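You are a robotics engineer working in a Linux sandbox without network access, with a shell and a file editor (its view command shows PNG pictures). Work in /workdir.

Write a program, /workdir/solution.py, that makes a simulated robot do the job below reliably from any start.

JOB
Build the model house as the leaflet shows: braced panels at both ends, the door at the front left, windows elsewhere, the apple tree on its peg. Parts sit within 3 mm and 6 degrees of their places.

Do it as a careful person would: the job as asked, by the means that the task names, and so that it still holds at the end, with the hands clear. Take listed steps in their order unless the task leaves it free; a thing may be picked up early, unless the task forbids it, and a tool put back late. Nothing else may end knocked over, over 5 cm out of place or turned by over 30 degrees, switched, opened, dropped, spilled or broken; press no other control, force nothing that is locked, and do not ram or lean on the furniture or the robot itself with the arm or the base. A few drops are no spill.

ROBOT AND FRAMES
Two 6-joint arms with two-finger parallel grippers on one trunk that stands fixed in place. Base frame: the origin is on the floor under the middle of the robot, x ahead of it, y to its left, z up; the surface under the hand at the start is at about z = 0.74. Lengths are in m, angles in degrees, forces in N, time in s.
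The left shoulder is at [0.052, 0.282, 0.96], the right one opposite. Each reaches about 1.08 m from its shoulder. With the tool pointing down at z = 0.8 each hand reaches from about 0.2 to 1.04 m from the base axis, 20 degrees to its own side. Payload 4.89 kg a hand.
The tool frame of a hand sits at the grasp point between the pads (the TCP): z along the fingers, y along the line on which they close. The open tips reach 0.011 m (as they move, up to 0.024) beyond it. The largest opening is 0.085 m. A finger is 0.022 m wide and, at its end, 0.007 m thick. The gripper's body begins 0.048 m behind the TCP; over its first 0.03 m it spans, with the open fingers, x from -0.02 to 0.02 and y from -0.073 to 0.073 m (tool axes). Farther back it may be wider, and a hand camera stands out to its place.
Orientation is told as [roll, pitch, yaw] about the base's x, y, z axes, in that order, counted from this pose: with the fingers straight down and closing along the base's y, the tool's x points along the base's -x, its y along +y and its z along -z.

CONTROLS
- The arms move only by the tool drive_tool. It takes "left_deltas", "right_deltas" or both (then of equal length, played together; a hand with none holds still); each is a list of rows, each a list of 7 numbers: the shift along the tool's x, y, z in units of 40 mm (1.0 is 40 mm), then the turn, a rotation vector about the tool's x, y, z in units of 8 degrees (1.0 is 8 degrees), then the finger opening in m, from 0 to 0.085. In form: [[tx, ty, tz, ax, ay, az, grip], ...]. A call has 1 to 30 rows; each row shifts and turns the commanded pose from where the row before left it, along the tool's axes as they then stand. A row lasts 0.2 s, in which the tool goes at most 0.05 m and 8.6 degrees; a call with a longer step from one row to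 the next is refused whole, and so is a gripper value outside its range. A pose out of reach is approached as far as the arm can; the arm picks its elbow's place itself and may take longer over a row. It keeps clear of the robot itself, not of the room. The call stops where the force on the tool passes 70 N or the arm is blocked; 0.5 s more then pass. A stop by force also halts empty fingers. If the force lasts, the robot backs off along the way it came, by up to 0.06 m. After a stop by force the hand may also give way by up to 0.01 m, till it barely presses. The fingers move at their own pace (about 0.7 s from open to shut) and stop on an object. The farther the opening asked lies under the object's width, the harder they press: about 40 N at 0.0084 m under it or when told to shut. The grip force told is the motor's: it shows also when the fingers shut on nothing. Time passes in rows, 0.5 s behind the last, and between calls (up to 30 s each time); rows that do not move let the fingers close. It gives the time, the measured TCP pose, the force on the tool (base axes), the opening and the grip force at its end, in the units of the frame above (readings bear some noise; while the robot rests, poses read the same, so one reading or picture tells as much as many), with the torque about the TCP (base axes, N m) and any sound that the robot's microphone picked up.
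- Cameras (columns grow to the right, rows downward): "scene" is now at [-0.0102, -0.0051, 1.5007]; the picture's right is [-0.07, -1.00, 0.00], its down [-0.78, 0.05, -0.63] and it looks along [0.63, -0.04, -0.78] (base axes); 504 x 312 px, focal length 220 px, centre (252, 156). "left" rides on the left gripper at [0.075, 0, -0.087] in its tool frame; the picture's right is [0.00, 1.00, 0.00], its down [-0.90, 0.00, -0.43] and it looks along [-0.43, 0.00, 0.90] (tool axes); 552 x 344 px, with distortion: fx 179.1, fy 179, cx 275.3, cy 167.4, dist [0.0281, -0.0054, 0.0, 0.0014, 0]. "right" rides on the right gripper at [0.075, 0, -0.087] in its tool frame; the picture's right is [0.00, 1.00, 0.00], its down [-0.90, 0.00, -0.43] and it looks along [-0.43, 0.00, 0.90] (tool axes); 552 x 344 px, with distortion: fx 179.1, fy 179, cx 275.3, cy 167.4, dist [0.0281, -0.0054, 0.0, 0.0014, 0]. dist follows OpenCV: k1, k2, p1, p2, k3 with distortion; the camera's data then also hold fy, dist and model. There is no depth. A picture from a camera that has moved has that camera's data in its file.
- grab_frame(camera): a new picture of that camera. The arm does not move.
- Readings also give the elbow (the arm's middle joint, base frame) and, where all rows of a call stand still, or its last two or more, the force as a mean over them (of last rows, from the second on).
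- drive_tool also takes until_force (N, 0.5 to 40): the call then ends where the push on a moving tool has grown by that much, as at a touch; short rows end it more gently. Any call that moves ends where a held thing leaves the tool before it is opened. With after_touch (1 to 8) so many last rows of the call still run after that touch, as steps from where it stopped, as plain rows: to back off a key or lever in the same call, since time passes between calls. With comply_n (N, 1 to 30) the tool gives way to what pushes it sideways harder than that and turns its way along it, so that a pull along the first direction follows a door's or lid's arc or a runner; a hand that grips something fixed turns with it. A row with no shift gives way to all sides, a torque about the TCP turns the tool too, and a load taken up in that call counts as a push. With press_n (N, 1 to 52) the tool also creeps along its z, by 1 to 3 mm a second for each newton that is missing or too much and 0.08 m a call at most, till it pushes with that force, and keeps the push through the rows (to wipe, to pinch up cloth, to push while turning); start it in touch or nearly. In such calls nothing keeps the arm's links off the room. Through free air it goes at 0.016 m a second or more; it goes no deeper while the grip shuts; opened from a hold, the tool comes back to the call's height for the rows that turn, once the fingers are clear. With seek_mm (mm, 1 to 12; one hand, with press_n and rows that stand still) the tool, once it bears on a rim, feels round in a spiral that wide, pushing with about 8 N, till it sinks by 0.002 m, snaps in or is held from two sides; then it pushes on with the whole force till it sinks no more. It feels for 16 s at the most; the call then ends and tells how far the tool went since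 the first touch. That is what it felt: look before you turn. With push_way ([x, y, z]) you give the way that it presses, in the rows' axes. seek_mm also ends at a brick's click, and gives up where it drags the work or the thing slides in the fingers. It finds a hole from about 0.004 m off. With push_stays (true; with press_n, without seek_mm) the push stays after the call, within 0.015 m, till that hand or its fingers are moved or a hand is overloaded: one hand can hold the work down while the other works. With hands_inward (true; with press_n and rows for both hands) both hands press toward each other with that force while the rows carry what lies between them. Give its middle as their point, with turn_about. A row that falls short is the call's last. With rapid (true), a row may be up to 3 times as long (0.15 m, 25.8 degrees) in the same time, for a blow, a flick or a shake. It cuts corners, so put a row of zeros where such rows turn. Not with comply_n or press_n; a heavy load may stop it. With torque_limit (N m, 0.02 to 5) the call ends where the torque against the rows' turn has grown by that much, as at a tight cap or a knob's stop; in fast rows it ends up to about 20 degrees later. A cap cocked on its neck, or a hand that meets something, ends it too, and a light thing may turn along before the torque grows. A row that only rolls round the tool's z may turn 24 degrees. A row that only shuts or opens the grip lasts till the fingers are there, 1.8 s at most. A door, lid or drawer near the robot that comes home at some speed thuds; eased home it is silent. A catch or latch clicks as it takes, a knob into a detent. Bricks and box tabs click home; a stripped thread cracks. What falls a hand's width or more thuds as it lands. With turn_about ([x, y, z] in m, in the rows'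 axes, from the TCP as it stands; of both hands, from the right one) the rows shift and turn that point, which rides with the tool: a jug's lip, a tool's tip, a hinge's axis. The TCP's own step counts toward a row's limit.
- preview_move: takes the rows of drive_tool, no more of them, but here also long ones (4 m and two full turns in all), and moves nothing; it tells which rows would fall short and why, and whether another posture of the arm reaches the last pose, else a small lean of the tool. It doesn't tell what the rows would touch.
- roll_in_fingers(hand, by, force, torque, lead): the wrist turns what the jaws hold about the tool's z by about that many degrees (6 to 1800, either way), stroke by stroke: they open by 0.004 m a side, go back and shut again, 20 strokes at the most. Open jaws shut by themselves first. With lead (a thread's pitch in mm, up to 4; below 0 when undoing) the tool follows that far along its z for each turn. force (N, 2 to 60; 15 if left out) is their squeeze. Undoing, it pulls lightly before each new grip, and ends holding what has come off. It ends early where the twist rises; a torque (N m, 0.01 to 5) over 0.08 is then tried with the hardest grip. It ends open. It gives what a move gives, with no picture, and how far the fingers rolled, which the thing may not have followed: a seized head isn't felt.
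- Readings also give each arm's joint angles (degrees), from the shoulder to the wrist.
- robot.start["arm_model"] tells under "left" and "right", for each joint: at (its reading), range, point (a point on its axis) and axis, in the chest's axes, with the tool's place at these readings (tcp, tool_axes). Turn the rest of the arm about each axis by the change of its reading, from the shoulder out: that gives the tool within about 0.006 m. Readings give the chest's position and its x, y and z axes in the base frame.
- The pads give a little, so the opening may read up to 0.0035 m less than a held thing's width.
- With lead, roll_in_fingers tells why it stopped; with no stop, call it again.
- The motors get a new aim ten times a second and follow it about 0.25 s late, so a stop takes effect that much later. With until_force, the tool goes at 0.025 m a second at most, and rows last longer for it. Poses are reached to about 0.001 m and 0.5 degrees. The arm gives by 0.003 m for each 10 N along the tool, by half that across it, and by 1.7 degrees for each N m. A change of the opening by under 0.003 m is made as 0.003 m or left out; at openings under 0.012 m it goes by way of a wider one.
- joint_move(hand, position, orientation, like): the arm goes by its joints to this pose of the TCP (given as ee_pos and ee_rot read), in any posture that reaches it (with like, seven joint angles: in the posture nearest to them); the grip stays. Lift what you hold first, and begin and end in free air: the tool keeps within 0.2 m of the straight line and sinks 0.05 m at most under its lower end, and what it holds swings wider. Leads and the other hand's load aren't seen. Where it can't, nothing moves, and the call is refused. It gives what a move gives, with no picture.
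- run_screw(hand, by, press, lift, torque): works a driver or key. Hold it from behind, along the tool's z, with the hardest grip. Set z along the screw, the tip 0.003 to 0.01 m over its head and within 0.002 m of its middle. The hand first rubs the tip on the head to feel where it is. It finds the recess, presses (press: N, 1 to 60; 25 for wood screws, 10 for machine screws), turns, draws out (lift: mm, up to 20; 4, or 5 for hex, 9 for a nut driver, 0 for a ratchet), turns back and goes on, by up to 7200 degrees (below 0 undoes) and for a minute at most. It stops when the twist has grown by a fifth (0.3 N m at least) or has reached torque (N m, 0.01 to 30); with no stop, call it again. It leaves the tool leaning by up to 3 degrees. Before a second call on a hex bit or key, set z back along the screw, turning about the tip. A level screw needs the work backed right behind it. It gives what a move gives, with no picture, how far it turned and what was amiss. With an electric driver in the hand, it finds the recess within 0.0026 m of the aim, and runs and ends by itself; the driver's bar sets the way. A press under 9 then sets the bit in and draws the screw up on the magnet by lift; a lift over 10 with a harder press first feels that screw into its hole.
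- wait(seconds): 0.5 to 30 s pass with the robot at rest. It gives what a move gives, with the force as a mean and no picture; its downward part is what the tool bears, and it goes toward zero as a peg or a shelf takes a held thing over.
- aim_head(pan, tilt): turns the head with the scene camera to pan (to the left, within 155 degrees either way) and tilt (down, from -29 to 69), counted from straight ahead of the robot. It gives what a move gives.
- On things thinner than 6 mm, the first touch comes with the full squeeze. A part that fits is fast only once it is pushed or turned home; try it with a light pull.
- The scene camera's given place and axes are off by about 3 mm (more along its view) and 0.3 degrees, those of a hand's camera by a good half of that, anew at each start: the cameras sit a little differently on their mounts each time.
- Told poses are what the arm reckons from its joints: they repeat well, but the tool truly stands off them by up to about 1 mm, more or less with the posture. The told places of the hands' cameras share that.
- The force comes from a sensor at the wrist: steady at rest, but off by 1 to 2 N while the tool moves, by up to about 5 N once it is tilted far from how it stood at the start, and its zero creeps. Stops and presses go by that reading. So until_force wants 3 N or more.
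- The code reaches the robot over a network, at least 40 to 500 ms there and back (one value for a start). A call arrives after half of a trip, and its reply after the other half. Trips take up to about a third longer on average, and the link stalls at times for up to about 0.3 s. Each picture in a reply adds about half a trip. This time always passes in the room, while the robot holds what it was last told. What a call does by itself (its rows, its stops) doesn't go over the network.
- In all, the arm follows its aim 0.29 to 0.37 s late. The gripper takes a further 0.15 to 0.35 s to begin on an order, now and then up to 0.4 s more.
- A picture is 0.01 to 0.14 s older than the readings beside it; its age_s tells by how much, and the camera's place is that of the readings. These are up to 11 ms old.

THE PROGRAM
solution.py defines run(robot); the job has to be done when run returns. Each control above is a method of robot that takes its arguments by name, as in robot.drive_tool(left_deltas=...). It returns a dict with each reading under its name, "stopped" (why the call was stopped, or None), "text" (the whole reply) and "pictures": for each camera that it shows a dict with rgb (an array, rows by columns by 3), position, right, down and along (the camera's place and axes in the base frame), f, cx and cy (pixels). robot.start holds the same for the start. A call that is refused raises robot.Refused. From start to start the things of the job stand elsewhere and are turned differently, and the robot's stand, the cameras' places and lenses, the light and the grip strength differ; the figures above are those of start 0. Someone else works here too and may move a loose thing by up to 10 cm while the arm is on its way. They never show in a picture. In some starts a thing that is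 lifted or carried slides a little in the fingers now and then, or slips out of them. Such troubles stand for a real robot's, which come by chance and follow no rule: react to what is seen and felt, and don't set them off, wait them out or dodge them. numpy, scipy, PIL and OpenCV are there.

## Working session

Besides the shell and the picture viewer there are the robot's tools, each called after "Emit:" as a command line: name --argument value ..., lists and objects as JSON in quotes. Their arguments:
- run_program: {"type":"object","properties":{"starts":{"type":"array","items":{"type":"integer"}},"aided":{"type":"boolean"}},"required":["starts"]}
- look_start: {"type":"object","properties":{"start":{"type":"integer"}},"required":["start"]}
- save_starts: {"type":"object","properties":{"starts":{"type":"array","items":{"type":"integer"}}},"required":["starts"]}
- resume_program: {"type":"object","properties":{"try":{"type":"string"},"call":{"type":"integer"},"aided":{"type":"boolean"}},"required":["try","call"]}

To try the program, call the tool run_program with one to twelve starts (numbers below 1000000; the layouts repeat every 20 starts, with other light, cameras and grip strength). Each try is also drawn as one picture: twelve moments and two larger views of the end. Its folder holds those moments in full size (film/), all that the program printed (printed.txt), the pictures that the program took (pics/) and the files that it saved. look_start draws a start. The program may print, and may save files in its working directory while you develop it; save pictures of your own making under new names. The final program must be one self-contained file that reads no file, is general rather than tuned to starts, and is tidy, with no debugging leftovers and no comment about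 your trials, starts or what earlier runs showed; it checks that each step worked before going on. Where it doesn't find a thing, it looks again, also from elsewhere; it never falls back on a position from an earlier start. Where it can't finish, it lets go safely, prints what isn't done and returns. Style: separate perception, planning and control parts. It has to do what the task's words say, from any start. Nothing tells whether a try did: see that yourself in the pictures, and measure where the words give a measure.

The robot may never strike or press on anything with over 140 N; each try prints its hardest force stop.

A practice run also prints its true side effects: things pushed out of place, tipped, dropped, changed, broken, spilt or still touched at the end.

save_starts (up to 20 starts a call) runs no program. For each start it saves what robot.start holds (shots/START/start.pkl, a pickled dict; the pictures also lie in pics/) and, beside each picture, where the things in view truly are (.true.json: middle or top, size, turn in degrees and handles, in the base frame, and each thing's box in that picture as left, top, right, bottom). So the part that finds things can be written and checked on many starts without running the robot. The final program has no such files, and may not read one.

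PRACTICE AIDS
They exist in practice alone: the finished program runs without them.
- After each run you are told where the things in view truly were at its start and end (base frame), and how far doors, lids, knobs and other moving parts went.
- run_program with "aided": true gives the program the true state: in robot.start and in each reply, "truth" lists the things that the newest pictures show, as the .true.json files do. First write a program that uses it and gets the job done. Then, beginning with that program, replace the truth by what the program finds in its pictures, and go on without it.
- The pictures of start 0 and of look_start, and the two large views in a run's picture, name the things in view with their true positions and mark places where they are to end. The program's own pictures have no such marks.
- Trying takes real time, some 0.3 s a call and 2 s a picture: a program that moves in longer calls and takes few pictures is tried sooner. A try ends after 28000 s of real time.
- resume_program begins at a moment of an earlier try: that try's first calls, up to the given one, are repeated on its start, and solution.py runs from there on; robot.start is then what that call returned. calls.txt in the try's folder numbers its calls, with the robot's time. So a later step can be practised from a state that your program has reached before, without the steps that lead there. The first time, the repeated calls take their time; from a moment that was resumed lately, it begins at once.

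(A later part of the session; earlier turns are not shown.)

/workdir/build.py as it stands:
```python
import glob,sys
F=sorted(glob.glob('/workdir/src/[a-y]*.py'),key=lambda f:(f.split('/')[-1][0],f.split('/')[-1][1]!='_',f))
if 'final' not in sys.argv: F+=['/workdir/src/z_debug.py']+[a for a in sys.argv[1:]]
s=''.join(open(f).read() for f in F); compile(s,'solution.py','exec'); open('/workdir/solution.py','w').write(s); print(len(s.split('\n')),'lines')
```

Emit:
run_program --starts '[5013,6001,6003,6005,6008,6010,6016,6019]'

```text
start 5013: the program ran to its end; ended at 1450 s after 622 calls; force stops 0; side effects: none; picture: runs/041_start5013/film.png
truly, at the start (base frame, m): slate base middle [0.456, -0.064, 0.755], turned 173.0 degrees; grooved post middle [0.459, -0.239, 0.783], turned 28.0 degrees; grooved post middle [0.871, -0.357, 0.783], turned 108.0 degrees; grooved post middle [0.793, -0.393, 0.783], turned -126.0 degrees; grooved post middle [0.551, -0.233, 0.783], turned -167.0 degrees; grooved post middle [0.512, -0.529, 0.783], turned -32.0 degrees; grooved post middle [0.508, -0.264, 0.783], turned -84.0 degrees; braced panel middle [0.671, -0.368, 0.779], turned -95.0 degrees; braced panel middle [0.729, -0.283, 0.779], turned -95.0 degrees; window panel middle [0.721, -0.373, 0.779], turned -95.0 degrees; window panel middle [0.621, -0.363, 0.779], turned -95.0 degrees; window panel middle [0.679, -0.278, 0.779], turned -95.0 degrees; door panel middle [0.63, -0.274, 0.779], turned -95.0 degrees; loft floor middle [0.429, 0.158, 0.752], turned -102.0 degrees; gable middle [0.434, -0.417, 0.771], turned -99.0 degrees; gable middle [0.602, -0.477, 0.771], turned -94.0 degrees
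truly, at the end (base frame, m): slate base middle [0.456, -0.064, 0.755], turned 173.0 degrees; grooved post middle [0.544, -0.113, 0.801], turned 84.0 degrees; grooved post middle [0.403, -0.019, 0.801], turned 173.0 degrees; grooved post middle [0.469, -0.104, 0.801], turned 173.0 degrees; grooved post middle [0.393, -0.094, 0.801], turned -97.0 degrees; braced panel middle [0.398, -0.057, 0.803], turned -97.0 degrees; window panel middle [0.431, -0.098, 0.803], turned -7.0 degrees; window panel middle [0.506, -0.109, 0.803], turned -7.0 degrees; loft floor middle [0.474, -0.067, 0.849], turned 173.0 degrees; thatched roof middle [0.474, -0.066, 0.889], turned 173.0 degrees; chimney middle [0.396, -0.056, 0.948], turned 83.0 degrees; chimney middle [0.551, -0.075, 0.948], turned 83.0 degrees; iris strip middle [0.474, -0.066, 0.94], turned 173.0 degrees; apple tree middle [0.353, 0.001, 0.794], turned -178.0 degrees
4 mishaps; ['The house is built.'] seated 20 real 1771

start 6001: the program ran to its end; ended at 1449 s after 677 calls; force stops 0; side effects: none; picture: runs/041_start6001/film.png
truly, at the start (base frame, m): slate base middle [0.615, -0.152, 0.755], turned -90.0 degrees; grooved post middle [0.915, -0.453, 0.783], turned 1.0 degrees; grooved post middle [0.752, -0.147, 0.783], turned -24.0 degrees; grooved post middle [0.561, -0.543, 0.783], turned 160.0 degrees; grooved post middle [0.621, -0.634, 0.783], turned -31.0 degrees; grooved post middle [0.801, -0.59, 0.783], turned -138.0 degrees; grooved post middle [0.836, -0.465, 0.783], turned 32.0 degrees; braced panel middle [0.715, -0.45, 0.779], turned -90.0 degrees; braced panel middle [0.765, -0.36, 0.779], turned -90.0 degrees; window panel middle [0.765, -0.45, 0.779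], turned -90.0 degrees; window panel middle [0.665, -0.45, 0.779], turned -90.0 degrees; window panel middle [0.715, -0.36, 0.779], turned -90.0 degrees; door panel middle [0.665, -0.36, 0.779], turned -90.0 degrees; loft floor middle [0.499, 0.096, 0.752], turned -159.0 degrees; gable middle [0.56, -0.45, 0.771], turned -106.0 degrees; gable middle [0.706, -0.573, 0.771], turned -87.0 degrees
truly, at the end (base frame, m): slate base middle [0.615, -0.152, 0.755], turned -90.0 degrees; grooved post middle [0.577, -0.058, 0.801], turned 0.0 degrees; grooved post middle [0.653, -0.211, 0.801], turned -180.0 degrees; grooved post middle [0.577, -0.211, 0.801], turned 0.0 degrees; grooved post middle [0.577, -0.135, 0.801], turned -90.0 degrees; braced panel middle [0.614, -0.211, 0.803], turned 0.0 degrees; window panel middle [0.577, -0.173, 0.803], turned -90.0 degrees; door panel middle [0.578, -0.097, 0.803], turned -90.0 degrees; loft floor middle [0.615, -0.134, 0.849], turned -90.0 degrees; gable middle [0.615, -0.21, 0.874], turned -90.0 degrees; thatched roof middle [0.615, -0.135, 0.889], turned -90.0 degrees; chimney middle [0.616, -0.058, 0.948], turned 179.0 degrees; chimney middle [0.615, -0.213, 0.948], turned 0.0 degrees; iris strip middle [0.615, -0.135, 0.94], turned 89.0 degrees; apple tree middle [0.563, -0.263, 0.794], turned 6.0 degrees
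5 mishaps; ['The house is built.'] seated 20 real 1767

start 6003: the program ran to its end; ended at 1605 s after 684 calls; force stops 0; side effects: none; picture: runs/041_start6003/film.png
truly, at the start (base frame, m): slate base middle [0.47, -0.115, 0.755], turned 173.0 degrees; grooved post middle [0.694, -0.589, 0.783], turned 151.0 degrees; grooved post middle [0.841, -0.61, 0.783], turned 53.0 degrees; grooved post middle [0.654, -0.639, 0.783], turned -122.0 degrees; grooved post middle [0.477, -0.373, 0.783], turned 72.0 degrees; grooved post middle [0.658, -0.536, 0.783], turned -30.0 degrees; grooved post middle [0.393, -0.562, 0.783], turned -119.0 degrees; braced panel middle [0.704, -0.422, 0.779], turned -95.0 degrees; braced panel middle [0.762, -0.337, 0.779], turned -95.0 degrees; window panel middle [0.753, -0.427, 0.779], turned -95.0 degrees; window panel middle [0.654, -0.418, 0.779], turned -95.0 degrees; window panel middle [0.712, -0.333, 0.779], turned -95.0 degrees; door panel middle [0.662, -0.328, 0.779], turned -95.0 degrees; loft floor middle [0.46, 0.208, 0.752], turned 93.0 degrees; gable middle [0.512, -0.537, 0.771], turned -104.0 degrees; gable middle [0.821, -0.523, 0.771], turned -113.0 degrees
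truly, at the end (base frame, m): slate base middle [0.47, -0.115, 0.755], turned 173.0 degrees; grooved post middle [0.416, -0.069, 0.801], turned 83.0 degrees; grooved post middle [0.558, -0.165, 0.801], turned 83.0 degrees; grooved post middle [0.407, -0.145, 0.801], turned -8.0 degrees; grooved post middle [0.482, -0.155, 0.801], turned -98.0 degrees; braced panel middle [0.411, -0.108, 0.803], turned -97.0 degrees; window panel middle [0.444, -0.15, 0.803], turned -8.0 degrees; window panel middle [0.52, -0.16, 0.803], turned -7.0 degrees; loft floor middle [0.487, -0.117, 0.849], turned -7.0 degrees; gable middle [0.411, -0.108, 0.874], turned -7.0 degrees; thatched roof middle [0.487, -0.117, 0.889], turned 173.0 degrees; chimney middle [0.41, -0.108, 0.948], turned 173.0 degrees; chimney middle [0.564, -0.127, 0.948], turned -7.0 degrees; iris strip middle [0.486, -0.118, 0.94], turned 173.0 degrees; apple tree middle [0.367, -0.049, 0.794], turned -14.0 degrees
5 mishaps; ['The house is built.'] seated 20 real 1960

start 6005: the program ran to its end; ended at 1395 s after 623 calls; force stops 0; side effects: none; picture: runs/041_start6005/film.png
truly, at the start (base frame, m): slate base middle [0.498, 0.019, 0.755], turned 177.0 degrees; grooved post middle [0.622, -0.179, 0.783], turned -78.0 degrees; grooved post middle [0.727, -0.418, 0.783], turned -175.0 degrees; grooved post middle [0.619, -0.098, 0.783], turned -95.0 degrees; grooved post middle [0.543, -0.226, 0.783], turned -91.0 degrees; grooved post middle [0.905, -0.226, 0.783], turned 179.0 degrees; grooved post middle [0.623, -0.275, 0.783], turned -53.0 degrees; braced panel middle [0.793, -0.287, 0.779], turned -83.0 degrees; braced panel middle [0.832, -0.191, 0.779], turned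 -83.0 degrees; window panel middle [0.843, -0.28, 0.779], turned -83.0 degrees; window panel middle [0.743, -0.293, 0.779], turned -83.0 degrees; window panel middle [0.782, -0.197, 0.779], turned -83.0 degrees; door panel middle [0.732, -0.203, 0.779], turned -83.0 degrees; loft floor middle [0.573, 0.327, 0.752], turned 103.0 degrees; gable middle [0.571, -0.353, 0.771], turned -68.0 degrees; gable middle [0.832, -0.389, 0.771], turned -55.0 degrees
truly, at the end (base frame, m): slate base middle [0.498, 0.019, 0.755], turned 177.0 degrees; grooved post middle [0.514, -0.02, 0.801], turned -92.0 degrees; grooved post middle [0.441, 0.059, 0.801], turned -93.0 degrees; grooved post middle [0.59, -0.024, 0.801], turned -93.0 degrees; grooved post middle [0.437, -0.017, 0.801], turned -92.0 degrees; braced panel middle [0.439, 0.021, 0.803], turned -92.0 degrees; window panel middle [0.475, -0.019, 0.803], turned -2.0 degrees; window panel middle [0.552, -0.021, 0.803], turned -3.0 degrees; loft floor middle [0.516, 0.018, 0.849], turned -2.0 degrees; thatched roof middle [0.515, 0.018, 0.889], turned 178.0 degrees; chimney middle [0.437, 0.02, 0.948], turned -92.0 degrees; chimney middle [0.593, 0.015, 0.948], turned 178.0 degrees; iris strip middle [0.515, 0.018, 0.94], turned -1.0 degrees; apple tree middle [0.39, 0.075, 0.794], turned -72.0 degrees
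4 mishaps; ['The house is built.'] seated 20 real 1731

start 6008: the program ran to its end; ended at 1943 s after 776 calls; force stops 0; side effects: none; picture: runs/041_start6008/film.png
truly, at the start (base frame, m): slate base middle [0.615, -0.152, 0.755], turned -90.0 degrees; grooved post middle [0.764, -0.037, 0.783], turned 140.0 degrees; grooved post middle [0.824, -0.492, 0.783], turned -55.0 degrees; grooved post middle [0.473, -0.28, 0.783], turned 129.0 degrees; grooved post middle [0.398, -0.362, 0.783], turned 130.0 degrees; grooved post middle [0.634, -0.591, 0.783], turned 15.0 degrees; grooved post middle [0.599, -0.45, 0.783], turned -148.0 degrees; braced panel middle [0.715, -0.45, 0.779], turned -90.0 degrees; braced panel middle [0.765, -0.36, 0.779], turned -90.0 degrees; window panel middle [0.765, -0.45, 0.779], turned -90.0 degrees; window panel middle [0.665, -0.45, 0.779], turned -90.0 degrees; window panel middle [0.715, -0.36, 0.779], turned -90.0 degrees; door panel middle [0.665, -0.36, 0.779], turned -90.0 degrees; loft floor middle [0.487, 0.156, 0.752], turned -180.0 degrees; gable middle [0.474, -0.533, 0.771], turned -92.0 degrees; gable middle [0.615, -0.543, 0.771], turned -90.0 degrees
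truly, at the end (base frame, m): slate base middle [0.615, -0.152, 0.755], turned -90.0 degrees; grooved post middle [0.577, -0.135, 0.801], turned 0.0 degrees; grooved post middle [0.577, -0.058, 0.801], turned 180.0 degrees; grooved post middle [0.577, -0.211, 0.801], turned 91.0 degrees; grooved post middle [0.653, -0.211, 0.801], turned -90.0 degrees; braced panel middle [0.615, -0.211, 0.803], turned 0.0 degrees; window panel middle [0.576, -0.173, 0.803], turned -90.0 degrees; door panel middle [0.576, -0.096, 0.803], turned -90.0 degrees; loft floor middle [0.614, -0.134, 0.849], turned 90.0 degrees; gable middle [0.615, -0.209, 0.874], turned -90.0 degrees; thatched roof middle [0.615, -0.135, 0.889], turned -90.0 degrees; chimney middle [0.614, -0.057, 0.948], turned 0.0 degrees; chimney middle [0.615, -0.213, 0.948], turned 91.0 degrees; iris strip middle [0.614, -0.136, 0.94], turned 91.0 degrees; apple tree middle [0.563, -0.263, 0.794], turned 75.0 degrees
7 mishaps; ['The house is built.'] seated 20 real 2364

start 6010: the program ran to its end; ended at 1766 s after 695 calls; force stops 0; side effects: none; picture: runs/041_start6010/film.png
truly, at the start (base frame, m): slate base middle [0.609, -0.042, 0.755], turned 111.0 degrees; grooved post middle [0.569, -0.483, 0.783], turned -90.0 degrees; grooved post middle [0.797, -0.065, 0.783], turned -12.0 degrees; grooved post middle [0.619, -0.404, 0.783], turned -170.0 degrees; grooved post middle [0.648, -0.275, 0.783], turned -105.0 degrees; grooved post middle [0.786, 0.013, 0.783], turned 23.0 degrees; grooved post middle [0.504, -0.239, 0.783], turned -90.0 degrees; braced panel middle [0.848, -0.389, 0.779], turned -74.0 degrees; braced panel middle [0.87, -0.289, 0.779], turned -74.0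 degrees; window panel middle [0.896, -0.375, 0.779], turned -74.0 degrees; window panel middle [0.8, -0.403, 0.779], turned -74.0 degrees; window panel middle [0.823, -0.303, 0.779], turned -74.0 degrees; door panel middle [0.775, -0.317, 0.779], turned -74.0 degrees; loft floor middle [0.675, 0.215, 0.752], turned -90.0 degrees; gable middle [0.576, -0.346, 0.771], turned -79.0 degrees; gable middle [0.778, -0.502, 0.771], turned -72.0 degrees
truly, at the end (base frame, m): slate base middle [0.609, -0.042, 0.755], turned 111.0 degrees; grooved post middle [0.623, 0.026, 0.801], turned -69.0 degrees; grooved post middle [0.579, -0.072, 0.801], turned 21.0 degrees; grooved post middle [0.678, -0.116, 0.801], turned -69.0 degrees; grooved post middle [0.607, -0.143, 0.801], turned 21.0 degrees; grooved post middle [0.552, -0.001, 0.801], turned -69.0 degrees; braced panel middle [0.588, 0.012, 0.803], turned 21.0 degrees; braced panel middle [0.642, -0.129, 0.803], turned 21.0 degrees; window panel middle [0.566, -0.037, 0.803], turned -69.0 degrees; window panel middle [0.593, -0.107, 0.803], turned -69.0 degrees; loft floor middle [0.615, -0.059, 0.849], turned -69.0 degrees; thatched roof middle [0.616, -0.058, 0.889], turned -69.0 degrees; chimney middle [0.587, 0.014, 0.948], turned -159.0 degrees; chimney middle [0.643, -0.132, 0.948], turned 21.0 degrees; iris strip middle [0.616, -0.058, 0.94], turned -69.0 degrees; apple tree middle [0.618, 0.079, 0.794], turned -74.0 degrees
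5 mishaps; ['The house is built.'] seated 20 real 2094

start 6016: the program ran to its end; ended at 1440 s after 683 calls; force stops 0; side effects: none; picture: runs/041_start6016/film.png
truly, at the start (base frame, m): slate base middle [0.555, -0.084, 0.755], turned -4.0 degrees; grooved post middle [0.56, -0.288, 0.783], turned -62.0 degrees; grooved post middle [0.536, -0.44, 0.783], turned -125.0 degrees; grooved post middle [0.511, -0.221, 0.783], turned 166.0 degrees; grooved post middle [0.375, -0.353, 0.783], turned -138.0 degrees; grooved post middle [0.846, -0.368, 0.783], turned -30.0 degrees; grooved post middle [0.725, -0.266, 0.783], turned -56.0 degrees; braced panel middle [0.662, -0.436, 0.779], turned -94.0 degrees; braced panel middle [0.719, -0.35, 0.779], turned -94.0 degrees; window panel middle [0.712, -0.44, 0.779], turned -94.0 degrees; window panel middle [0.613, -0.432, 0.779], turned -94.0 degrees; window panel middle [0.669, -0.346, 0.779], turned -94.0 degrees; door panel middle [0.619, -0.343, 0.779], turned -94.0 degrees; loft floor middle [0.55, 0.134, 0.752], turned 1.0 degrees; gable middle [0.578, -0.574, 0.771], turned -107.0 degrees; gable middle [0.846, -0.576, 0.771], turned -83.0 degrees
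truly, at the end (base frame, m): slate base middle [0.555, -0.084, 0.755], turned -4.0 degrees; grooved post middle [0.61, -0.126, 0.801], turned 87.0 degrees; grooved post middle [0.459, -0.115, 0.801], turned -94.0 degrees; grooved post middle [0.464, -0.039, 0.801], turned 176.0 degrees; grooved post middle [0.535, -0.121, 0.801], turned -4.0 degrees; braced panel middle [0.462, -0.078, 0.803], turned -94.0 degrees; window panel middle [0.573, -0.124, 0.803], turned -4.0 degrees; door panel middle [0.497, -0.118, 0.803], turned -4.0 degrees; loft floor middle [0.538, -0.082, 0.849], turned -4.0 degrees; thatched roof middle [0.537, -0.082, 0.889], turned 176.0 degrees; chimney middle [0.46, -0.076, 0.948], turned 175.0 degrees; chimney middle [0.615, -0.088, 0.948], turned 86.0 degrees; iris strip middle [0.537, -0.081, 0.94], turned -4.0 degrees; apple tree middle [0.661, -0.143, 0.794], turned -55.0 degrees
5 mishaps; ['The house is built.'] seated 20 real 1787

start 6019: the program ran to its end; ended at 1473 s after 652 calls; force stops 0; side effects: none; picture: runs/041_start6019/film.png
truly, at the start (base frame, m): slate base middle [0.514, -0.034, 0.755], turned 161.0 degrees; grooved post middle [0.845, -0.03, 0.783], turned 21.0 degrees; grooved post middle [0.518, -0.221, 0.783], turned 6.0 degrees; grooved post middle [0.44, -0.247, 0.783], turned -149.0 degrees; grooved post middle [0.786, -0.454, 0.783], turned 130.0 degrees; grooved post middle [0.824, -0.178, 0.783], turned 69.0 degrees; grooved post middle [0.435, -0.351, 0.783], turned 111.0 degrees; braced panel middle [0.765, -0.35, 0.779], turned -90.0 degrees; braced panel middle [0.815, -0.26, 0.779], turned -90.0 degrees; window panel middle [0.815, -0.35, 0.779], turned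 -90.0 degrees; window panel middle [0.715, -0.35, 0.779], turned -90.0 degrees; window panel middle [0.765, -0.26, 0.779], turned -90.0 degrees; door panel middle [0.715, -0.26, 0.779], turned -90.0 degrees; loft floor middle [0.515, 0.236, 0.752], turned 29.0 degrees; gable middle [0.656, -0.427, 0.771], turned -81.0 degrees; gable middle [0.752, -0.536, 0.771], turned -66.0 degrees
truly, at the end (base frame, m): slate base middle [0.514, -0.034, 0.755], turned 161.0 degrees; grooved post middle [0.59, -0.1, 0.801], turned -19.0 degrees; grooved post middle [0.518, -0.075, 0.801], turned -108.0 degrees; grooved post middle [0.471, 0.021, 0.801], turned 162.0 degrees; grooved post middle [0.446, -0.051, 0.801], turned 161.0 degrees; braced panel middle [0.459, -0.015, 0.803], turned -109.0 degrees; window panel middle [0.482, -0.064, 0.803], turned -18.0 degrees; window panel middle [0.554, -0.087, 0.803], turned -19.0 degrees; loft floor middle [0.531, -0.039, 0.849], turned -19.0 degrees; gable middle [0.459, -0.015, 0.874], turned -19.0 degrees; thatched roof middle [0.53, -0.039, 0.889], turned 161.0 degrees; chimney middle [0.603, -0.064, 0.948], turned -19.0 degrees; chimney middle [0.456, -0.014, 0.948], turned -18.0 degrees; iris strip middle [0.53, -0.038, 0.94], turned 161.0 degrees; apple tree middle [0.427, 0.051, 0.794], turned -3.0 degrees
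4 mishaps; ['The house is built.'] seated 20 real 1798
```

```bash
cd /workdir && for d in runs/041_*; do echo "== $d"; grep -E "PRINT|locate .* False|EXC" $d/log.txt | awk '$1>100' | cut -c1-110; done; grep -h FINAL runs/041_*/log.txt | cut -c1-260
```

```text
== runs/041_start5013
 327.9 PRINT Looking again: INJECT post at 4.
 589.9 PRINT Looking again: INJECT braced panel at 9.
 857.7 PRINT Looking again: INJECT base at 14.
1085.5 PRINT Looking again: INJECT ridge strip at 17.
1441.4 PRINT The house is built.
== runs/041_start6001
 436.7 PRINT Looking again: INJECT post at 7.
 667.1 PRINT Looking again: INJECT window panel at 12.
 768.7 PRINT Looking again: INJECT loft floor at 13.
1059.0 PRINT Looking again: the ridge strip slipped out of the fingers.
1184.2 PRINT Looking again: INJECT roof at 17.
1442.2 PRINT The house is built.
== runs/041_start6003
 336.7 PRINT Looking again: INJECT post at 4.
 701.7 PRINT Looking again: INJECT base at 12.
 802.7 PRINT Looking again: INJECT loft floor at 13.
1092.9 PRINT Looking again: INJECT base at 17.
1310.4 PRINT Looking again: the apple tree is not where it should be.
1597.8 PRINT The house is built.
== runs/041_start6005
 388.6 PRINT Looking again: INJECT post at 6.
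 578.1 PRINT Looking again: INJECT base at 9.
 809.3 PRINT Looking again: INJECT loft floor at 13.
1073.8 PRINT Looking again: INJECT ridge strip at 17.
1384.2 PRINT The house is built.
== runs/041_start6008
 462.4 PRINT Looking again: INJECT post at 5.
 694.4 PRINT Looking again: INJECT post at 9.
 939.5 PRINT Looking again: INJECT loft floor at 13.
1375.5 PRINT Looking again: the chimney slipped out of the fingers.
1467.0 PRINT Looking again: the chimney slipped out of the fingers.
1624.9 PRINT Looking again: INJECT base at 19.
1777.1 PRINT Looking again: the apple tree hangs askew in the fingers.
1934.4 PRINT The house is built.
== runs/041_start6010
 607.5 PRINT Looking again: INJECT post at 7.
 764.6 PRINT Looking again: INJECT post at 9.
 871.6 PRINT Looking again: the gable has been moved.
1108.2 PRINT Looking again: INJECT base at 13.
1567.2 PRINT Looking again: INJECT ridge strip at 19.
1757.4 PRINT The house is built.
== runs/041_start6016
 241.6 PRINT Looking again: the post slipped out of the fingers.
 373.2 PRINT Looking again: INJECT post at 3.
 709.2 PRINT Looking again: INJECT post at 10.
 922.5 PRINT Looking again: INJECT loft floor at 14.
1217.0 PRINT Looking again: INJECT base at 18.
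1432.1 PRINT The house is built.
== runs/041_start6019
 294.0 PRINT Looking again: INJECT post at 2.
 686.3 PRINT Looking again: INJECT base at 10.
 947.5 PRINT Looking again: INJECT gable at 15.
1134.2 PRINT Looking again: INJECT roof at 17.
1464.9 PRINT The house is built.
1441.4 FINAL po:0.0/0 po:0.0/0 po:0.0/0 po:0.0/0 po:0.0/0 po:0.0/0 br:0.0/0 wi:0.0/0 br:0.0/0 wi:0.0/0 wi:0.0/0 do:0.0/0 lo:0.8/0 ga:0.7/1 ga:1.8/1 ri:0.6/0 ch:0.5/0 ch:0.1/0 ro:0.3/0 ap:0.5/0
1442.2 FINAL po:0.6/0 po:0.6/1 po:0.3/0 po:0.6/0 po:0.6/0 br:1.6/0 po:0.3/1 br:0.5/0 wi:1.0/1 wi:1.6/1 do:0.8/1 wi:0.4/0 lo:0.4/0 ga:1.3/0 ga:1.6/0 ri:0.5/1 ro:0.6/0 ch:1.0/1 ch:0.5/1 ap:1.0/0
1597.8 FINAL po:0.0/0 po:0.0/0 po:0.0/0 po:0.0/0 po:0.0/0 po:0.0/0 br:0.0/0 br:0.0/0 wi:0.0/0 wi:0.0/0 wi:0.0/0 do:0.0/0 lo:0.0/0 ga:0.0/0 ga:0.0/0 ro:0.5/0 ri:0.8/0 ch:0.7/0 ch:1.2/0 ap:0.3/0
1384.2 FINAL po:1.1/0 po:0.5/0 po:0.3/1 po:0.7/1 po:0.6/0 po:0.3/0 br:0.0/0 br:0.0/0 wi:0.0/0 wi:0.3/0 wi:0.5/0 do:0.7/0 lo:0.7/0 ga:1.1/0 ga:1.0/1 ri:0.3/1 ch:0.9/1 ch:1.0/0 ro:0.1/1 ap:0.5/0
1934.4 FINAL po:0.0/0 po:0.0/0 po:0.0/0 po:0.0/0 po:0.0/0 br:0.0/0 br:0.0/0 wi:0.0/0 po:0.0/0 wi:0.0/0 wi:0.0/0 do:0.0/0 lo:0.0/0 ga:0.0/0 ga:0.0/0 ro:0.6/0 ri:1.4/0 ch:0.9/0 ch:1.1/1 ap:0.4/0
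1757.4 FINAL po:0.0/0 po:0.0/0 po:0.0/0 po:0.0/0 br:0.0/0 po:0.0/0 br:0.0/0 wi:0.0/0 po:0.0/0 wi:0.0/0 wi:0.0/0 do:0.0/0 lo:0.4/0 ga:1.2/0 ga:0.1/0 ro:0.5/0 ch:0.7/0 ch:0.5/0 ri:0.9/0 ap:0.4/0
1432.1 FINAL po:0.0/0 po:0.0/0 po:0.0/0 po:0.0/0 po:0.0/0 br:0.0/0 br:0.0/0 wi:0.0/0 wi:0.0/0 po:0.0/0 wi:0.0/0 do:0.0/0 ga:0.0/0 lo:0.0/0 ga:0.0/0 ro:0.5/0 ri:1.3/0 ch:0.7/1 ch:0.4/0 ap:1.0/0
1464.9 FINAL po:0.2/1 po:0.4/0 po:0.5/0 po:0.1/0 po:0.2/0 po:0.2/1 br:0.0/0 br:0.0/0 wi:0.0/0 wi:0.0/0 wi:0.9/0 do:1.0/0 lo:0.6/0 ga:1.3/0 ga:1.0/0 ri:1.1/0 ch:0.6/0 ch:0.9/1 ro:0.7/0 ap:1.3/0
```

```bash
cd /workdir && python build.py final && cp solution.py v/final6.py && md5sum solution.py && awk 'length>120' solution.py | wc -l && grep -nE "open\(|pickle|truth|_st\b|log\(|import " solution.py | grep -v "np.log" ; python -m pyflakes solution.py 2>&1 | head; diff v/final5.py solution.py
```

```text
2339 lines
9e7df9ad8d8a7f9192fa472bfa58ac22  solution.py
0
7:import collections
8:import contextlib
9:import copy
10:import functools
11:import itertools
13:import cv2
14:import numpy as np
15:from scipy.optimize import linear_sum_assignment
16:from scipy.spatial import ConvexHull
17:from scipy.spatial.distance import cdist
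18:from scipy.spatial.transform import Rotation
python3.13: No module named pyflakes
277a278,285
>     def from_above(self):
>         """The same shape, with only those faces in its skin that nothing overhangs."""
>         shape, sky = copy.copy(self), 50 * UP
>         points, normals = self.skin[:2]
>         free = self.hit(sky, points + 3 * MM * normals - sky)[0] > 1
>         shape.skin = tuple(column[free] for column in self.skin)
>         return shape
> 
570a579
> MEASURING_RANGE = 0.4
1160,1161c1169,1171
<         """The seated parts that the loft floor or the roof holds in place and shades."""
<         lid = max((SEATS.index(seat) for seat in self.seated if seat.kind in (LOFT, ROOF)), default=0)
---
>         """The seated parts that the loft floor or the roof holds in place and shades, or may hide while missing."""
>         lid = max((index for index, (seat, part) in enumerate(zip(SEATS, self.parts))
>                    if seat.kind in (LOFT, ROOF) and (seat in self.seated or part.pose is None)), default=0)
1191a1202,1204
>             if len(views) > 2:
>                 poses = [refine(shape, pose, views, spread, reaches=wider + (3, 2, 1.5)) for wider in ((), (7, 5, 4))]
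>                 pose = max(poses, key=lambda p: quality(shape, p, views))
1230c1243
<         """The things whose colours the pictures don't show at their places."""
---
>         """The things whose colours the pictures don't show at their places, but for those that may be hidden."""
1232a1246
>         hidden = self.covered() + [self.base for part in self.missing() if part.kind in (LOFT, ROOF)]
1234c1248
<                     for t in self.things([self.leaflet, *self.covered()])]
---
>                     for t in self.things([self.leaflet, *hidden])]
1244c1258,1259
<         return Shape(thing.shape.solids + solids) if solids else thing.shape
---
>         whole = Shape(thing.shape.solids + solids) if solids else thing.shape
>         return whole.from_above() if thing is self.base and self.covered() else whole
1300,1302c1315,1319
<         for thing in (self.base, self.rack):
<             if thing.pose is not None and not self.follow(thing, views) and (
<                     thing in suspects or thing in self.doubted(views)):
---
>         for thing in (thing for thing in (self.base, self.rack) if thing.pose is not None):
>             close = [view for view in views if np.linalg.norm(view.pose[:3, 3] - thing.middle()) < MEASURING_RANGE]
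>             if close and self.follow(thing, close):
>                 continue
>             if (close and thing in suspects) or thing in self.doubted(views):
```

Emit:
run_program --starts '[7010,7011,7012,7013,7014,7015,7016,7017,7018,7019]'

```text
start 7010: the program ran to its end; ended at 1532 s after 675 calls; force stops 0; side effects: none; picture: runs/042_start7010/film.png
truly, at the start (base frame, m): slate base middle [0.609, -0.043, 0.755], turned 111.0 degrees; grooved post middle [0.568, -0.483, 0.783], turned -90.0 degrees; grooved post middle [0.797, -0.065, 0.783], turned -12.0 degrees; grooved post middle [0.619, -0.405, 0.783], turned -170.0 degrees; grooved post middle [0.648, -0.275, 0.783], turned -105.0 degrees; grooved post middle [0.786, 0.013, 0.783], turned 23.0 degrees; grooved post middle [0.504, -0.239, 0.783], turned -90.0 degrees; braced panel middle [0.848, -0.39, 0.779], turned -74.0 degrees; braced panel middle [0.87, -0.289, 0.779], turned -74.0 degrees; window panel middle [0.896, -0.376, 0.779], turned -74.0 degrees; window panel middle [0.8, -0.404, 0.779], turned -74.0 degrees; window panel middle [0.822, -0.303, 0.779], turned -74.0 degrees; door panel middle [0.774, -0.317, 0.779], turned -74.0 degrees; loft floor middle [0.675, 0.215, 0.752], turned -90.0 degrees; gable middle [0.576, -0.346, 0.771], turned -79.0 degrees; gable middle [0.778, -0.503, 0.771], turned -72.0 degrees
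truly, at the end (base frame, m): slate base middle [0.609, -0.043, 0.755], turned 111.0 degrees; grooved post middle [0.623, 0.026, 0.801], turned -69.0 degrees; grooved post middle [0.579, -0.072, 0.801], turned 21.0 degrees; grooved post middle [0.677, -0.116, 0.801], turned -69.0 degrees; grooved post middle [0.606, -0.143, 0.801], turned 21.0 degrees; grooved post middle [0.552, -0.001, 0.801], turned -69.0 degrees; braced panel middle [0.587, 0.012, 0.803], turned 21.0 degrees; braced panel middle [0.641, -0.13, 0.803], turned 21.0 degrees; window panel middle [0.565, -0.037, 0.803], turned -68.0 degrees; window panel middle [0.592, -0.107, 0.803], turned -69.0 degrees; loft floor middle [0.615, -0.058, 0.849], turned -69.0 degrees; gable middle [0.587, 0.013, 0.874], turned -69.0 degrees; thatched roof middle [0.615, -0.059, 0.889], turned -69.0 degrees; chimney middle [0.587, 0.014, 0.948], turned -159.0 degrees; chimney middle [0.643, -0.131, 0.948], turned 21.0 degrees; iris strip middle [0.614, -0.059, 0.94], turned -69.0 degrees
Looking again: the loft floor is not where it should be.
Looking again: the loft floor slipped out of the fingers.
Looking again: the apple tree hangs askew in the fingers.
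The house is built.

start 7011: the program ran to its end; ended at 1235 s after 547 calls; force stops 0; side effects: none; picture: runs/042_start7011/film.png
truly, at the start (base frame, m): slate base middle [0.523, -0.064, 0.755], turned 7.0 degrees; grooved post middle [0.552, -0.587, 0.783], turned 89.0 degrees; grooved post middle [0.527, -0.34, 0.783], turned -113.0 degrees; grooved post middle [0.83, -0.378, 0.783], turned 44.0 degrees; grooved post middle [0.768, -0.418, 0.783], turned -97.0 degrees; grooved post middle [0.516, -0.197, 0.783], turned 2.0 degrees; grooved post middle [0.581, -0.285, 0.783], turned -120.0 degrees; braced panel middle [0.686, -0.315, 0.779], turned -92.0 degrees; braced panel middle [0.738, -0.227, 0.779], turned -92.0 degrees; window panel middle [0.736, -0.317, 0.779], turned -92.0 degrees; window panel middle [0.636, -0.314, 0.779], turned -92.0 degrees; window panel middle [0.688, -0.225, 0.779], turned -92.0 degrees; door panel middle [0.638, -0.224, 0.779], turned -92.0 degrees; loft floor middle [0.559, 0.201, 0.752], turned 69.0 degrees; gable middle [0.486, -0.396, 0.771], turned -109.0 degrees; gable middle [0.579, -0.523, 0.771], turned -72.0 degrees
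truly, at the end (base frame, m): slate base middle [0.523, -0.064, 0.755], turned 7.0 degrees; grooved post middle [0.586, -0.094, 0.801], turned -173.0 degrees; grooved post middle [0.576, -0.019, 0.801], turned -83.0 degrees; grooved post middle [0.511, -0.104, 0.801], turned 97.0 degrees; grooved post middle [0.435, -0.114, 0.801], turned -83.0 degrees; grooved post middle [0.425, -0.039, 0.801], turned 8.0 degrees; braced panel middle [0.581, -0.057, 0.803], turned -83.0 degrees; braced panel middle [0.431, -0.076, 0.803], turned -82.0 degrees; window panel middle [0.549, -0.1, 0.803], turned 7.0 degrees; door panel middle [0.473, -0.109, 0.803], turned 7.0 degrees; loft floor middle [0.506, -0.066, 0.849], turned 7.0 degrees; gable middle [0.431, -0.076, 0.874], turned 7.0 degrees; gable middle [0.581, -0.057, 0.874], turned 7.0 degrees; thatched roof middle [0.506, -0.066, 0.889], turned -173.0 degrees; chimney middle [0.428, -0.076, 0.948], turned 7.0 degrees; chimney middle [0.583, -0.057, 0.948], turned -82.0 degrees
The house is built.

start 7012: the program ran to its end; ended at 1499 s after 844 calls; force stops 0; side effects: none; picture: runs/042_start7012/film.png
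truly, at the start (base frame, m): slate base middle [0.56, -0.148, 0.755], turned 88.0 degrees; grooved post middle [0.506, -0.327, 0.783], turned -104.0 degrees; grooved post middle [0.669, -0.604, 0.783], turned 62.0 degrees; grooved post middle [0.588, -0.354, 0.783], turned -146.0 degrees; grooved post middle [0.459, -0.315, 0.783], turned 130.0 degrees; grooved post middle [0.936, -0.411, 0.783], turned -137.0 degrees; grooved post middle [0.89, -0.53, 0.783], turned -10.0 degrees; braced panel middle [0.715, -0.45, 0.779], turned -90.0 degrees; braced panel middle [0.765, -0.36, 0.779], turned -90.0 degrees; window panel middle [0.765, -0.45, 0.779], turned -90.0 degrees; window panel middle [0.665, -0.45, 0.779], turned -90.0 degrees; window panel middle [0.715, -0.36, 0.779], turned -90.0 degrees; door panel middle [0.665, -0.36, 0.779], turned -90.0 degrees; loft floor middle [0.506, 0.134, 0.752], turned 2.0 degrees; gable middle [0.531, -0.555, 0.771], turned -89.0 degrees; gable middle [0.754, -0.542, 0.771], turned -114.0 degrees
truly, at the end (base frame, m): slate base middle [0.56, -0.148, 0.755], turned 88.0 degrees; grooved post middle [0.518, -0.24, 0.801], turned -92.0 degrees; grooved post middle [0.523, -0.088, 0.801], turned -92.0 degrees; grooved post middle [0.521, -0.164, 0.801], turned 179.0 degrees; grooved post middle [0.594, -0.243, 0.801], turned 178.0 degrees; grooved post middle [0.6, -0.091, 0.801], turned -3.0 degrees; braced panel middle [0.562, -0.089, 0.803], turned -3.0 degrees; braced panel middle [0.555, -0.241, 0.803], turned -2.0 degrees; window panel middle [0.522, -0.126, 0.803], turned -92.0 degrees; window panel middle [0.52, -0.202, 0.803], turned -92.0 degrees; loft floor middle [0.559, -0.165, 0.849], turned -92.0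 degrees; gable middle [0.557, -0.24, 0.874], turned -92.0 degrees; thatched roof middle [0.559, -0.166, 0.889], turned -92.0 degrees; chimney middle [0.557, -0.244, 0.948], turned 88.0 degrees; chimney middle [0.562, -0.088, 0.948], turned 88.0 degrees; iris strip middle [0.559, -0.166, 0.94], turned 88.0 degrees
Looking again: the post does not go into its place.
Looking again: the post does not go into its place.
The house is built.

start 7013: the program ran to its end; ended at 1255 s after 525 calls; force stops 0; side effects: none; picture: runs/042_start7013/film.png
truly, at the start (base frame, m): slate base middle [0.456, -0.064, 0.755], turned 173.0 degrees; grooved post middle [0.459, -0.239, 0.783], turned 28.0 degrees; grooved post middle [0.871, -0.357, 0.783], turned 108.0 degrees; grooved post middle [0.793, -0.393, 0.783], turned -126.0 degrees; grooved post middle [0.551, -0.233, 0.783], turned -167.0 degrees; grooved post middle [0.512, -0.529, 0.783], turned -32.0 degrees; grooved post middle [0.508, -0.264, 0.783], turned -84.0 degrees; braced panel middle [0.671, -0.368, 0.779], turned -95.0 degrees; braced panel middle [0.729, -0.283, 0.779], turned -95.0 degrees; window panel middle [0.721, -0.373, 0.779], turned -95.0 degrees; window panel middle [0.621, -0.363, 0.779], turned -95.0 degrees; window panel middle [0.679, -0.278, 0.779], turned -95.0 degrees; door panel middle [0.63, -0.274, 0.779], turned -95.0 degrees; loft floor middle [0.429, 0.158, 0.752], turned -102.0 degrees; gable middle [0.434, -0.417, 0.771], turned -99.0 degrees; gable middle [0.602, -0.477, 0.771], turned -94.0 degrees
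truly, at the end (base frame, m): slate base middle [0.456, -0.064, 0.755], turned 173.0 degrees; grooved post middle [0.544, -0.113, 0.801], turned 82.0 degrees; grooved post middle [0.403, -0.019, 0.801], turned 173.0 degrees; grooved post middle [0.468, -0.104, 0.801], turned 173.0 degrees; grooved post middle [0.393, -0.094, 0.801], turned -98.0 degrees; braced panel middle [0.399, -0.056, 0.803], turned -97.0 degrees; window panel middle [0.431, -0.098, 0.803], turned -7.0 degrees; window panel middle [0.506, -0.109, 0.803], turned -7.0 degrees; loft floor middle [0.474, -0.066, 0.849], turned 173.0 degrees; gable middle [0.398, -0.057, 0.874], turned -7.0 degrees; thatched roof middle [0.475, -0.066, 0.889], turned 173.0 degrees; chimney middle [0.397, -0.056, 0.948], turned 83.0 degrees; chimney middle [0.551, -0.076, 0.948], turned 83.0 degrees; iris strip middle [0.475, -0.066, 0.94], turned 173.0 degrees; apple tree middle [0.353, 0.001, 0.794], turned 162.0 degrees
The house is built.

start 7014: the program ran to its end; ended at 1104 s after 565 calls; force stops 0; side effects: none; picture: runs/042_start7014/film.png
truly, at the start (base frame, m): slate base middle [0.615, -0.002, 0.755], turned -90.0 degrees; grooved post middle [0.508, -0.216, 0.783], turned 93.0 degrees; grooved post middle [0.613, -0.406, 0.783], turned -179.0 degrees; grooved post middle [0.718, -0.436, 0.783], turned -136.0 degrees; grooved post middle [0.446, -0.106, 0.783], turned -177.0 degrees; grooved post middle [0.457, -0.392, 0.783], turned 73.0 degrees; grooved post middle [0.538, -0.171, 0.783], turned -49.0 degrees; braced panel middle [0.693, -0.294, 0.779], turned -85.0 degrees; braced panel middle [0.735, -0.2, 0.779], turned -85.0 degrees; window panel middle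 [0.743, -0.29, 0.779], turned -85.0 degrees; window panel middle [0.643, -0.299, 0.779], turned -85.0 degrees; window panel middle [0.685, -0.205, 0.779], turned -85.0 degrees; door panel middle [0.635, -0.209, 0.779], turned -85.0 degrees; loft floor middle [0.52, 0.218, 0.752], turned -174.0 degrees; gable middle [0.487, -0.333, 0.771], turned -95.0 degrees; gable middle [0.828, -0.395, 0.771], turned -61.0 degrees
truly, at the end (base frame, m): slate base middle [0.615, -0.002, 0.755], turned -90.0 degrees; grooved post middle [0.653, -0.061, 0.801], turned 90.0 degrees; grooved post middle [0.577, 0.091, 0.801], turned -90.0 degrees; grooved post middle [0.577, -0.061, 0.801], turned -90.0 degrees; grooved post middle [0.577, 0.015, 0.801], turned 90.0 degrees; braced panel middle [0.615, -0.061, 0.803], turned 0.0 degrees; window panel middle [0.577, -0.022, 0.803], turned -90.0 degrees; door panel middle [0.577, 0.053, 0.803], turned -90.0 degrees; loft floor middle [0.615, 0.014, 0.849], turned 90.0 degrees; gable middle [0.616, -0.061, 0.874], turned -90.0 degrees; thatched roof middle [0.616, 0.015, 0.889], turned -90.0 degrees; chimney middle [0.616, 0.093, 0.948], turned 0.0 degrees; chimney middle [0.616, -0.062, 0.948], turned -180.0 degrees; iris strip middle [0.616, 0.015, 0.94], turned 90.0 degrees; apple tree middle [0.562, -0.113, 0.794], turned -38.0 degrees
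The house is built.

start 7015: the program ran to its end; ended at 1280 s after 585 calls; force stops 0; side effects: none; picture: runs/042_start7015/film.png
truly, at the start (base frame, m): slate base middle [0.392, -0.059, 0.755], turned 167.0 degrees; grooved post middle [0.522, -0.212, 0.783], turned -56.0 degrees; grooved post middle [0.493, -0.485, 0.783], turned 93.0 degrees; grooved post middle [0.418, -0.481, 0.783], turned -10.0 degrees; grooved post middle [0.748, -0.508, 0.783], turned -94.0 degrees; grooved post middle [0.76, -0.213, 0.783], turned 75.0 degrees; grooved post middle [0.357, -0.278, 0.783], turned 34.0 degrees; braced panel middle [0.647, -0.397, 0.779], turned -77.0 degrees; braced panel middle [0.676, -0.298, 0.779], turned -77.0 degrees; window panel middle [0.696, -0.385, 0.779], turned -77.0 degrees; window panel middle [0.599, -0.408, 0.779], turned -77.0 degrees; window panel middle [0.627, -0.309, 0.779], turned -77.0 degrees; door panel middle [0.578, -0.32, 0.779], turned -77.0 degrees; loft floor middle [0.47, 0.187, 0.752], turned 6.0 degrees; gable middle [0.457, -0.413, 0.771], turned -90.0 degrees; gable middle [0.591, -0.496, 0.771], turned -69.0 degrees
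truly, at the end (base frame, m): slate base middle [0.392, -0.059, 0.755], turned 167.0 degrees; grooved post middle [0.475, -0.118, 0.801], turned -14.0 degrees; grooved post middle [0.344, -0.009, 0.801], turned -13.0 degrees; grooved post middle [0.327, -0.083, 0.801], turned 76.0 degrees; grooved post middle [0.4, -0.1, 0.801], turned 77.0 degrees; braced panel middle [0.336, -0.045, 0.803], turned -103.0 degrees; window panel middle [0.363, -0.091, 0.803], turned -13.0 degrees; window panel middle [0.437, -0.108, 0.803], turned -13.0 degrees; loft floor middle [0.409, -0.063, 0.849], turned -13.0 degrees; thatched roof middle [0.41, -0.063, 0.889], turned 167.0 degrees; chimney middle [0.486, -0.081, 0.948], turned 76.0 degrees; chimney middle [0.335, -0.045, 0.948], turned 167.0 degrees; iris strip middle [0.41, -0.063, 0.94], turned 167.0 degrees; apple tree middle [0.297, 0.016, 0.794], turned -124.0 degrees
Looking again: the loft floor slipped out of the fingers.
Looking again: the loft floor has been moved.
The house is built.

start 7016: the program ran to its end; ended at 1130 s after 545 calls; force stops 0; side effects: none; picture: runs/042_start7016/film.png
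truly, at the start (base frame, m): slate base middle [0.555, -0.084, 0.755], turned -4.0 degrees; grooved post middle [0.56, -0.288, 0.783], turned -62.0 degrees; grooved post middle [0.536, -0.44, 0.783], turned -125.0 degrees; grooved post middle [0.511, -0.221, 0.783], turned 166.0 degrees; grooved post middle [0.375, -0.353, 0.783], turned -138.0 degrees; grooved post middle [0.846, -0.368, 0.783], turned -30.0 degrees; grooved post middle [0.725, -0.266, 0.783], turned -56.0 degrees; braced panel middle [0.662, -0.436, 0.779], turned -94.0 degrees; braced panel middle [0.719, -0.35, 0.779], turned -94.0 degrees; window panel middle [0.712, -0.44, 0.779], turned -94.0 degrees; window panel middle [0.613, -0.432, 0.779], turned -94.0 degrees; window panel middle [0.669, -0.346, 0.779], turned -94.0 degrees; door panel middle [0.619, -0.343, 0.779], turned -94.0 degrees; loft floor middle [0.55, 0.134, 0.752], turned 1.0 degrees; gable middle [0.578, -0.574, 0.771], turned -107.0 degrees; gable middle [0.846, -0.576, 0.771], turned -83.0 degrees
truly, at the end (base frame, m): slate base middle [0.555, -0.084, 0.755], turned -4.0 degrees; grooved post middle [0.534, -0.12, 0.801], turned -94.0 degrees; grooved post middle [0.464, -0.039, 0.801], turned 175.0 degrees; grooved post middle [0.459, -0.115, 0.801], turned -94.0 degrees; grooved post middle [0.61, -0.126, 0.801], turned -3.0 degrees; braced panel middle [0.461, -0.077, 0.803], turned -93.0 degrees; window panel middle [0.572, -0.123, 0.803], turned -4.0 degrees; door panel middle [0.496, -0.117, 0.803], turned -4.0 degrees; loft floor middle [0.537, -0.082, 0.849], turned -5.0 degrees; gable middle [0.462, -0.076, 0.874], turned -5.0 degrees; thatched roof middle [0.537, -0.083, 0.889], turned 175.0 degrees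; chimney middle [0.46, -0.076, 0.948], turned 174.0 degrees; chimney middle [0.615, -0.09, 0.948], turned 85.0 degrees; iris strip middle [0.537, -0.082, 0.94], turned -5.0 degrees; apple tree middle [0.661, -0.144, 0.794], turned -59.0 degrees
The house is built.

start 7017: the program ran to its end; ended at 1348 s after 632 calls; force stops 0; side effects: none; picture: runs/042_start7017/film.png
truly, at the start (base frame, m): slate base middle [0.571, -0.009, 0.755], turned -92.0 degrees; grooved post middle [0.442, -0.298, 0.783], turned 54.0 degrees; grooved post middle [0.541, -0.494, 0.783], turned 163.0 degrees; grooved post middle [0.331, -0.27, 0.783], turned 97.0 degrees; grooved post middle [0.747, 0.008, 0.783], turned -86.0 degrees; grooved post middle [0.745, -0.156, 0.783], turned 40.0 degrees; grooved post middle [0.502, -0.312, 0.783], turned -156.0 degrees; braced panel middle [0.677, -0.33, 0.779], turned -85.0 degrees; braced panel middle [0.718, -0.235, 0.779], turned -85.0 degrees; window panel middle [0.727, -0.325, 0.779], turned -85.0 degrees; window panel middle [0.627, -0.334, 0.779], turned -85.0 degrees; window panel middle [0.669, -0.24, 0.779], turned -85.0 degrees; door panel middle [0.619, -0.245, 0.779], turned -85.0 degrees; loft floor middle [0.342, 0.195, 0.752], turned 2.0 degrees; gable middle [0.544, -0.425, 0.771], turned -69.0 degrees; gable middle [0.754, -0.413, 0.771], turned -85.0 degrees
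truly, at the end (base frame, m): slate base middle [0.571, -0.009, 0.755], turned -92.0 degrees; grooved post middle [0.536, 0.086, 0.801], turned 88.0 degrees; grooved post middle [0.533, 0.009, 0.801], turned 178.0 degrees; grooved post middle [0.531, -0.067, 0.801], turned 88.0 degrees; grooved post middle [0.607, -0.069, 0.801], turned -92.0 degrees; braced panel middle [0.568, -0.068, 0.803], turned -1.0 degrees; window panel middle [0.532, -0.029, 0.803], turned -91.0 degrees; door panel middle [0.535, 0.048, 0.803], turned -91.0 degrees; loft floor middle [0.571, 0.008, 0.849], turned -92.0 degrees; gable middle [0.569, -0.068, 0.874], turned -92.0 degrees; thatched roof middle [0.572, 0.008, 0.889], turned -92.0 degrees; chimney middle [0.569, -0.07, 0.948], turned -2.0 degrees; chimney middle [0.574, 0.086, 0.948], turned -1.0 degrees; iris strip middle [0.571, 0.007, 0.94], turned -92.0 degrees; apple tree middle [0.515, -0.118, 0.794], turned -93.0 degrees
Looking again: the post slipped out of the fingers.
Looking again: the gable slipped out of the fingers.
The house is built.

start 7018: the program ran to its end; ended at 1206 s after 529 calls; force stops 0; side effects: none; picture: runs/042_start7018/film.png
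truly, at the start (base frame, m): slate base middle [0.565, 0.048, 0.755], turned -90.0 degrees; grooved post middle [0.533, -0.168, 0.783], turned 173.0 degrees; grooved post middle [0.442, -0.206, 0.783], turned 74.0 degrees; grooved post middle [0.644, -0.396, 0.783], turned 113.0 degrees; grooved post middle [0.782, -0.045, 0.783], turned 121.0 degrees; grooved post middle [0.443, 0.139, 0.783], turned -167.0 degrees; grooved post middle [0.738, -0.333, 0.783], turned 138.0 degrees; braced panel middle [0.692, -0.241, 0.779], turned -91.0 degrees; braced panel middle [0.743, -0.152, 0.779], turned -91.0 degrees; window panel middle [0.742, -0.242, 0.779], turned -91.0 degrees; window panel middle [0.642, -0.24, 0.779], turned -91.0 degrees; window panel middle [0.693, -0.151, 0.779], turned -91.0 degrees; door panel middle [0.643, -0.15, 0.779], turned -91.0 degrees; loft floor middle [0.561, 0.306, 0.752], turned -84.0 degrees; gable middle [0.539, -0.377, 0.771], turned -64.0 degrees; gable middle [0.742, -0.392, 0.771], turned -77.0 degrees
truly, at the end (base frame, m): slate base middle [0.565, 0.048, 0.755], turned -90.0 degrees; grooved post middle [0.527, 0.141, 0.801], turned 90.0 degrees; grooved post middle [0.527, -0.011, 0.801], turned 180.0 degrees; grooved post middle [0.603, -0.011, 0.801], turned 90.0 degrees; grooved post middle [0.527, 0.065, 0.801], turned 180.0 degrees; braced panel middle [0.564, -0.011, 0.803], turned 0.0 degrees; window panel middle [0.527, 0.027, 0.803], turned -90.0 degrees; door panel middle [0.527, 0.103, 0.803], turned -90.0 degrees; loft floor middle [0.565, 0.065, 0.849], turned -90.0 degrees; gable middle [0.566, -0.011, 0.874], turned -90.0 degrees; thatched roof middle [0.565, 0.065, 0.889], turned -90.0 degrees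; chimney middle [0.565, 0.143, 0.948], turned 0.0 degrees; chimney middle [0.566, -0.014, 0.948], turned 90.0 degrees; iris strip middle [0.565, 0.065, 0.94], turned 90.0 degrees; apple tree middle [0.513, -0.063, 0.794], turned -68.0 degrees
The house is built.

start 7019: the program ran to its end; ended at 1507 s after 615 calls; force stops 0; side effects: none; picture: runs/042_start7019/film.png
truly, at the start (base frame, m): slate base middle [0.514, -0.034, 0.755], turned 161.0 degrees; grooved post middle [0.845, -0.03, 0.783], turned 21.0 degrees; grooved post middle [0.518, -0.221, 0.783], turned 6.0 degrees; grooved post middle [0.441, -0.247, 0.783], turned -149.0 degrees; grooved post middle [0.786, -0.453, 0.783], turned 130.0 degrees; grooved post middle [0.825, -0.178, 0.783], turned 69.0 degrees; grooved post middle [0.435, -0.351, 0.783], turned 111.0 degrees; braced panel middle [0.765, -0.35, 0.779], turned -90.0 degrees; braced panel middle [0.815, -0.26, 0.779], turned -90.0 degrees; window panel middle [0.815, -0.35, 0.779], turned -90.0 degrees; window panel middle [0.715, -0.35, 0.779], turned -90.0 degrees; window panel middle [0.765, -0.26, 0.779], turned -90.0 degrees; door panel middle [0.715, -0.26, 0.779], turned -90.0 degrees; loft floor middle [0.515, 0.236, 0.752], turned 29.0 degrees; gable middle [0.656, -0.426, 0.771], turned -81.0 degrees; gable middle [0.752, -0.535, 0.771], turned -65.0 degrees
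truly, at the end (base frame, m): slate base middle [0.514, -0.034, 0.755], turned 161.0 degrees; grooved post middle [0.591, -0.1, 0.801], turned -19.0 degrees; grooved post middle [0.519, -0.075, 0.801], turned -109.0 degrees; grooved post middle [0.471, 0.021, 0.801], turned 161.0 degrees; grooved post middle [0.447, -0.051, 0.801], turned 162.0 degrees; braced panel middle [0.459, -0.016, 0.803], turned -109.0 degrees; window panel middle [0.483, -0.062, 0.803], turned -19.0 degrees; window panel middle [0.555, -0.088, 0.803], turned -19.0 degrees; loft floor middle [0.531, -0.04, 0.849], turned -19.0 degrees; gable middle [0.459, -0.015, 0.874], turned -19.0 degrees; thatched roof middle [0.532, -0.04, 0.889], turned 161.0 degrees; chimney middle [0.605, -0.064, 0.948], turned -19.0 degrees; chimney middle [0.458, -0.014, 0.948], turned -18.0 degrees; iris strip middle [0.532, -0.04, 0.94], turned 161.0 degrees; apple tree middle [0.427, 0.051, 0.794], turned 34.0 degrees
Looking again: the chimney is not where it should be.
The house is built.
```

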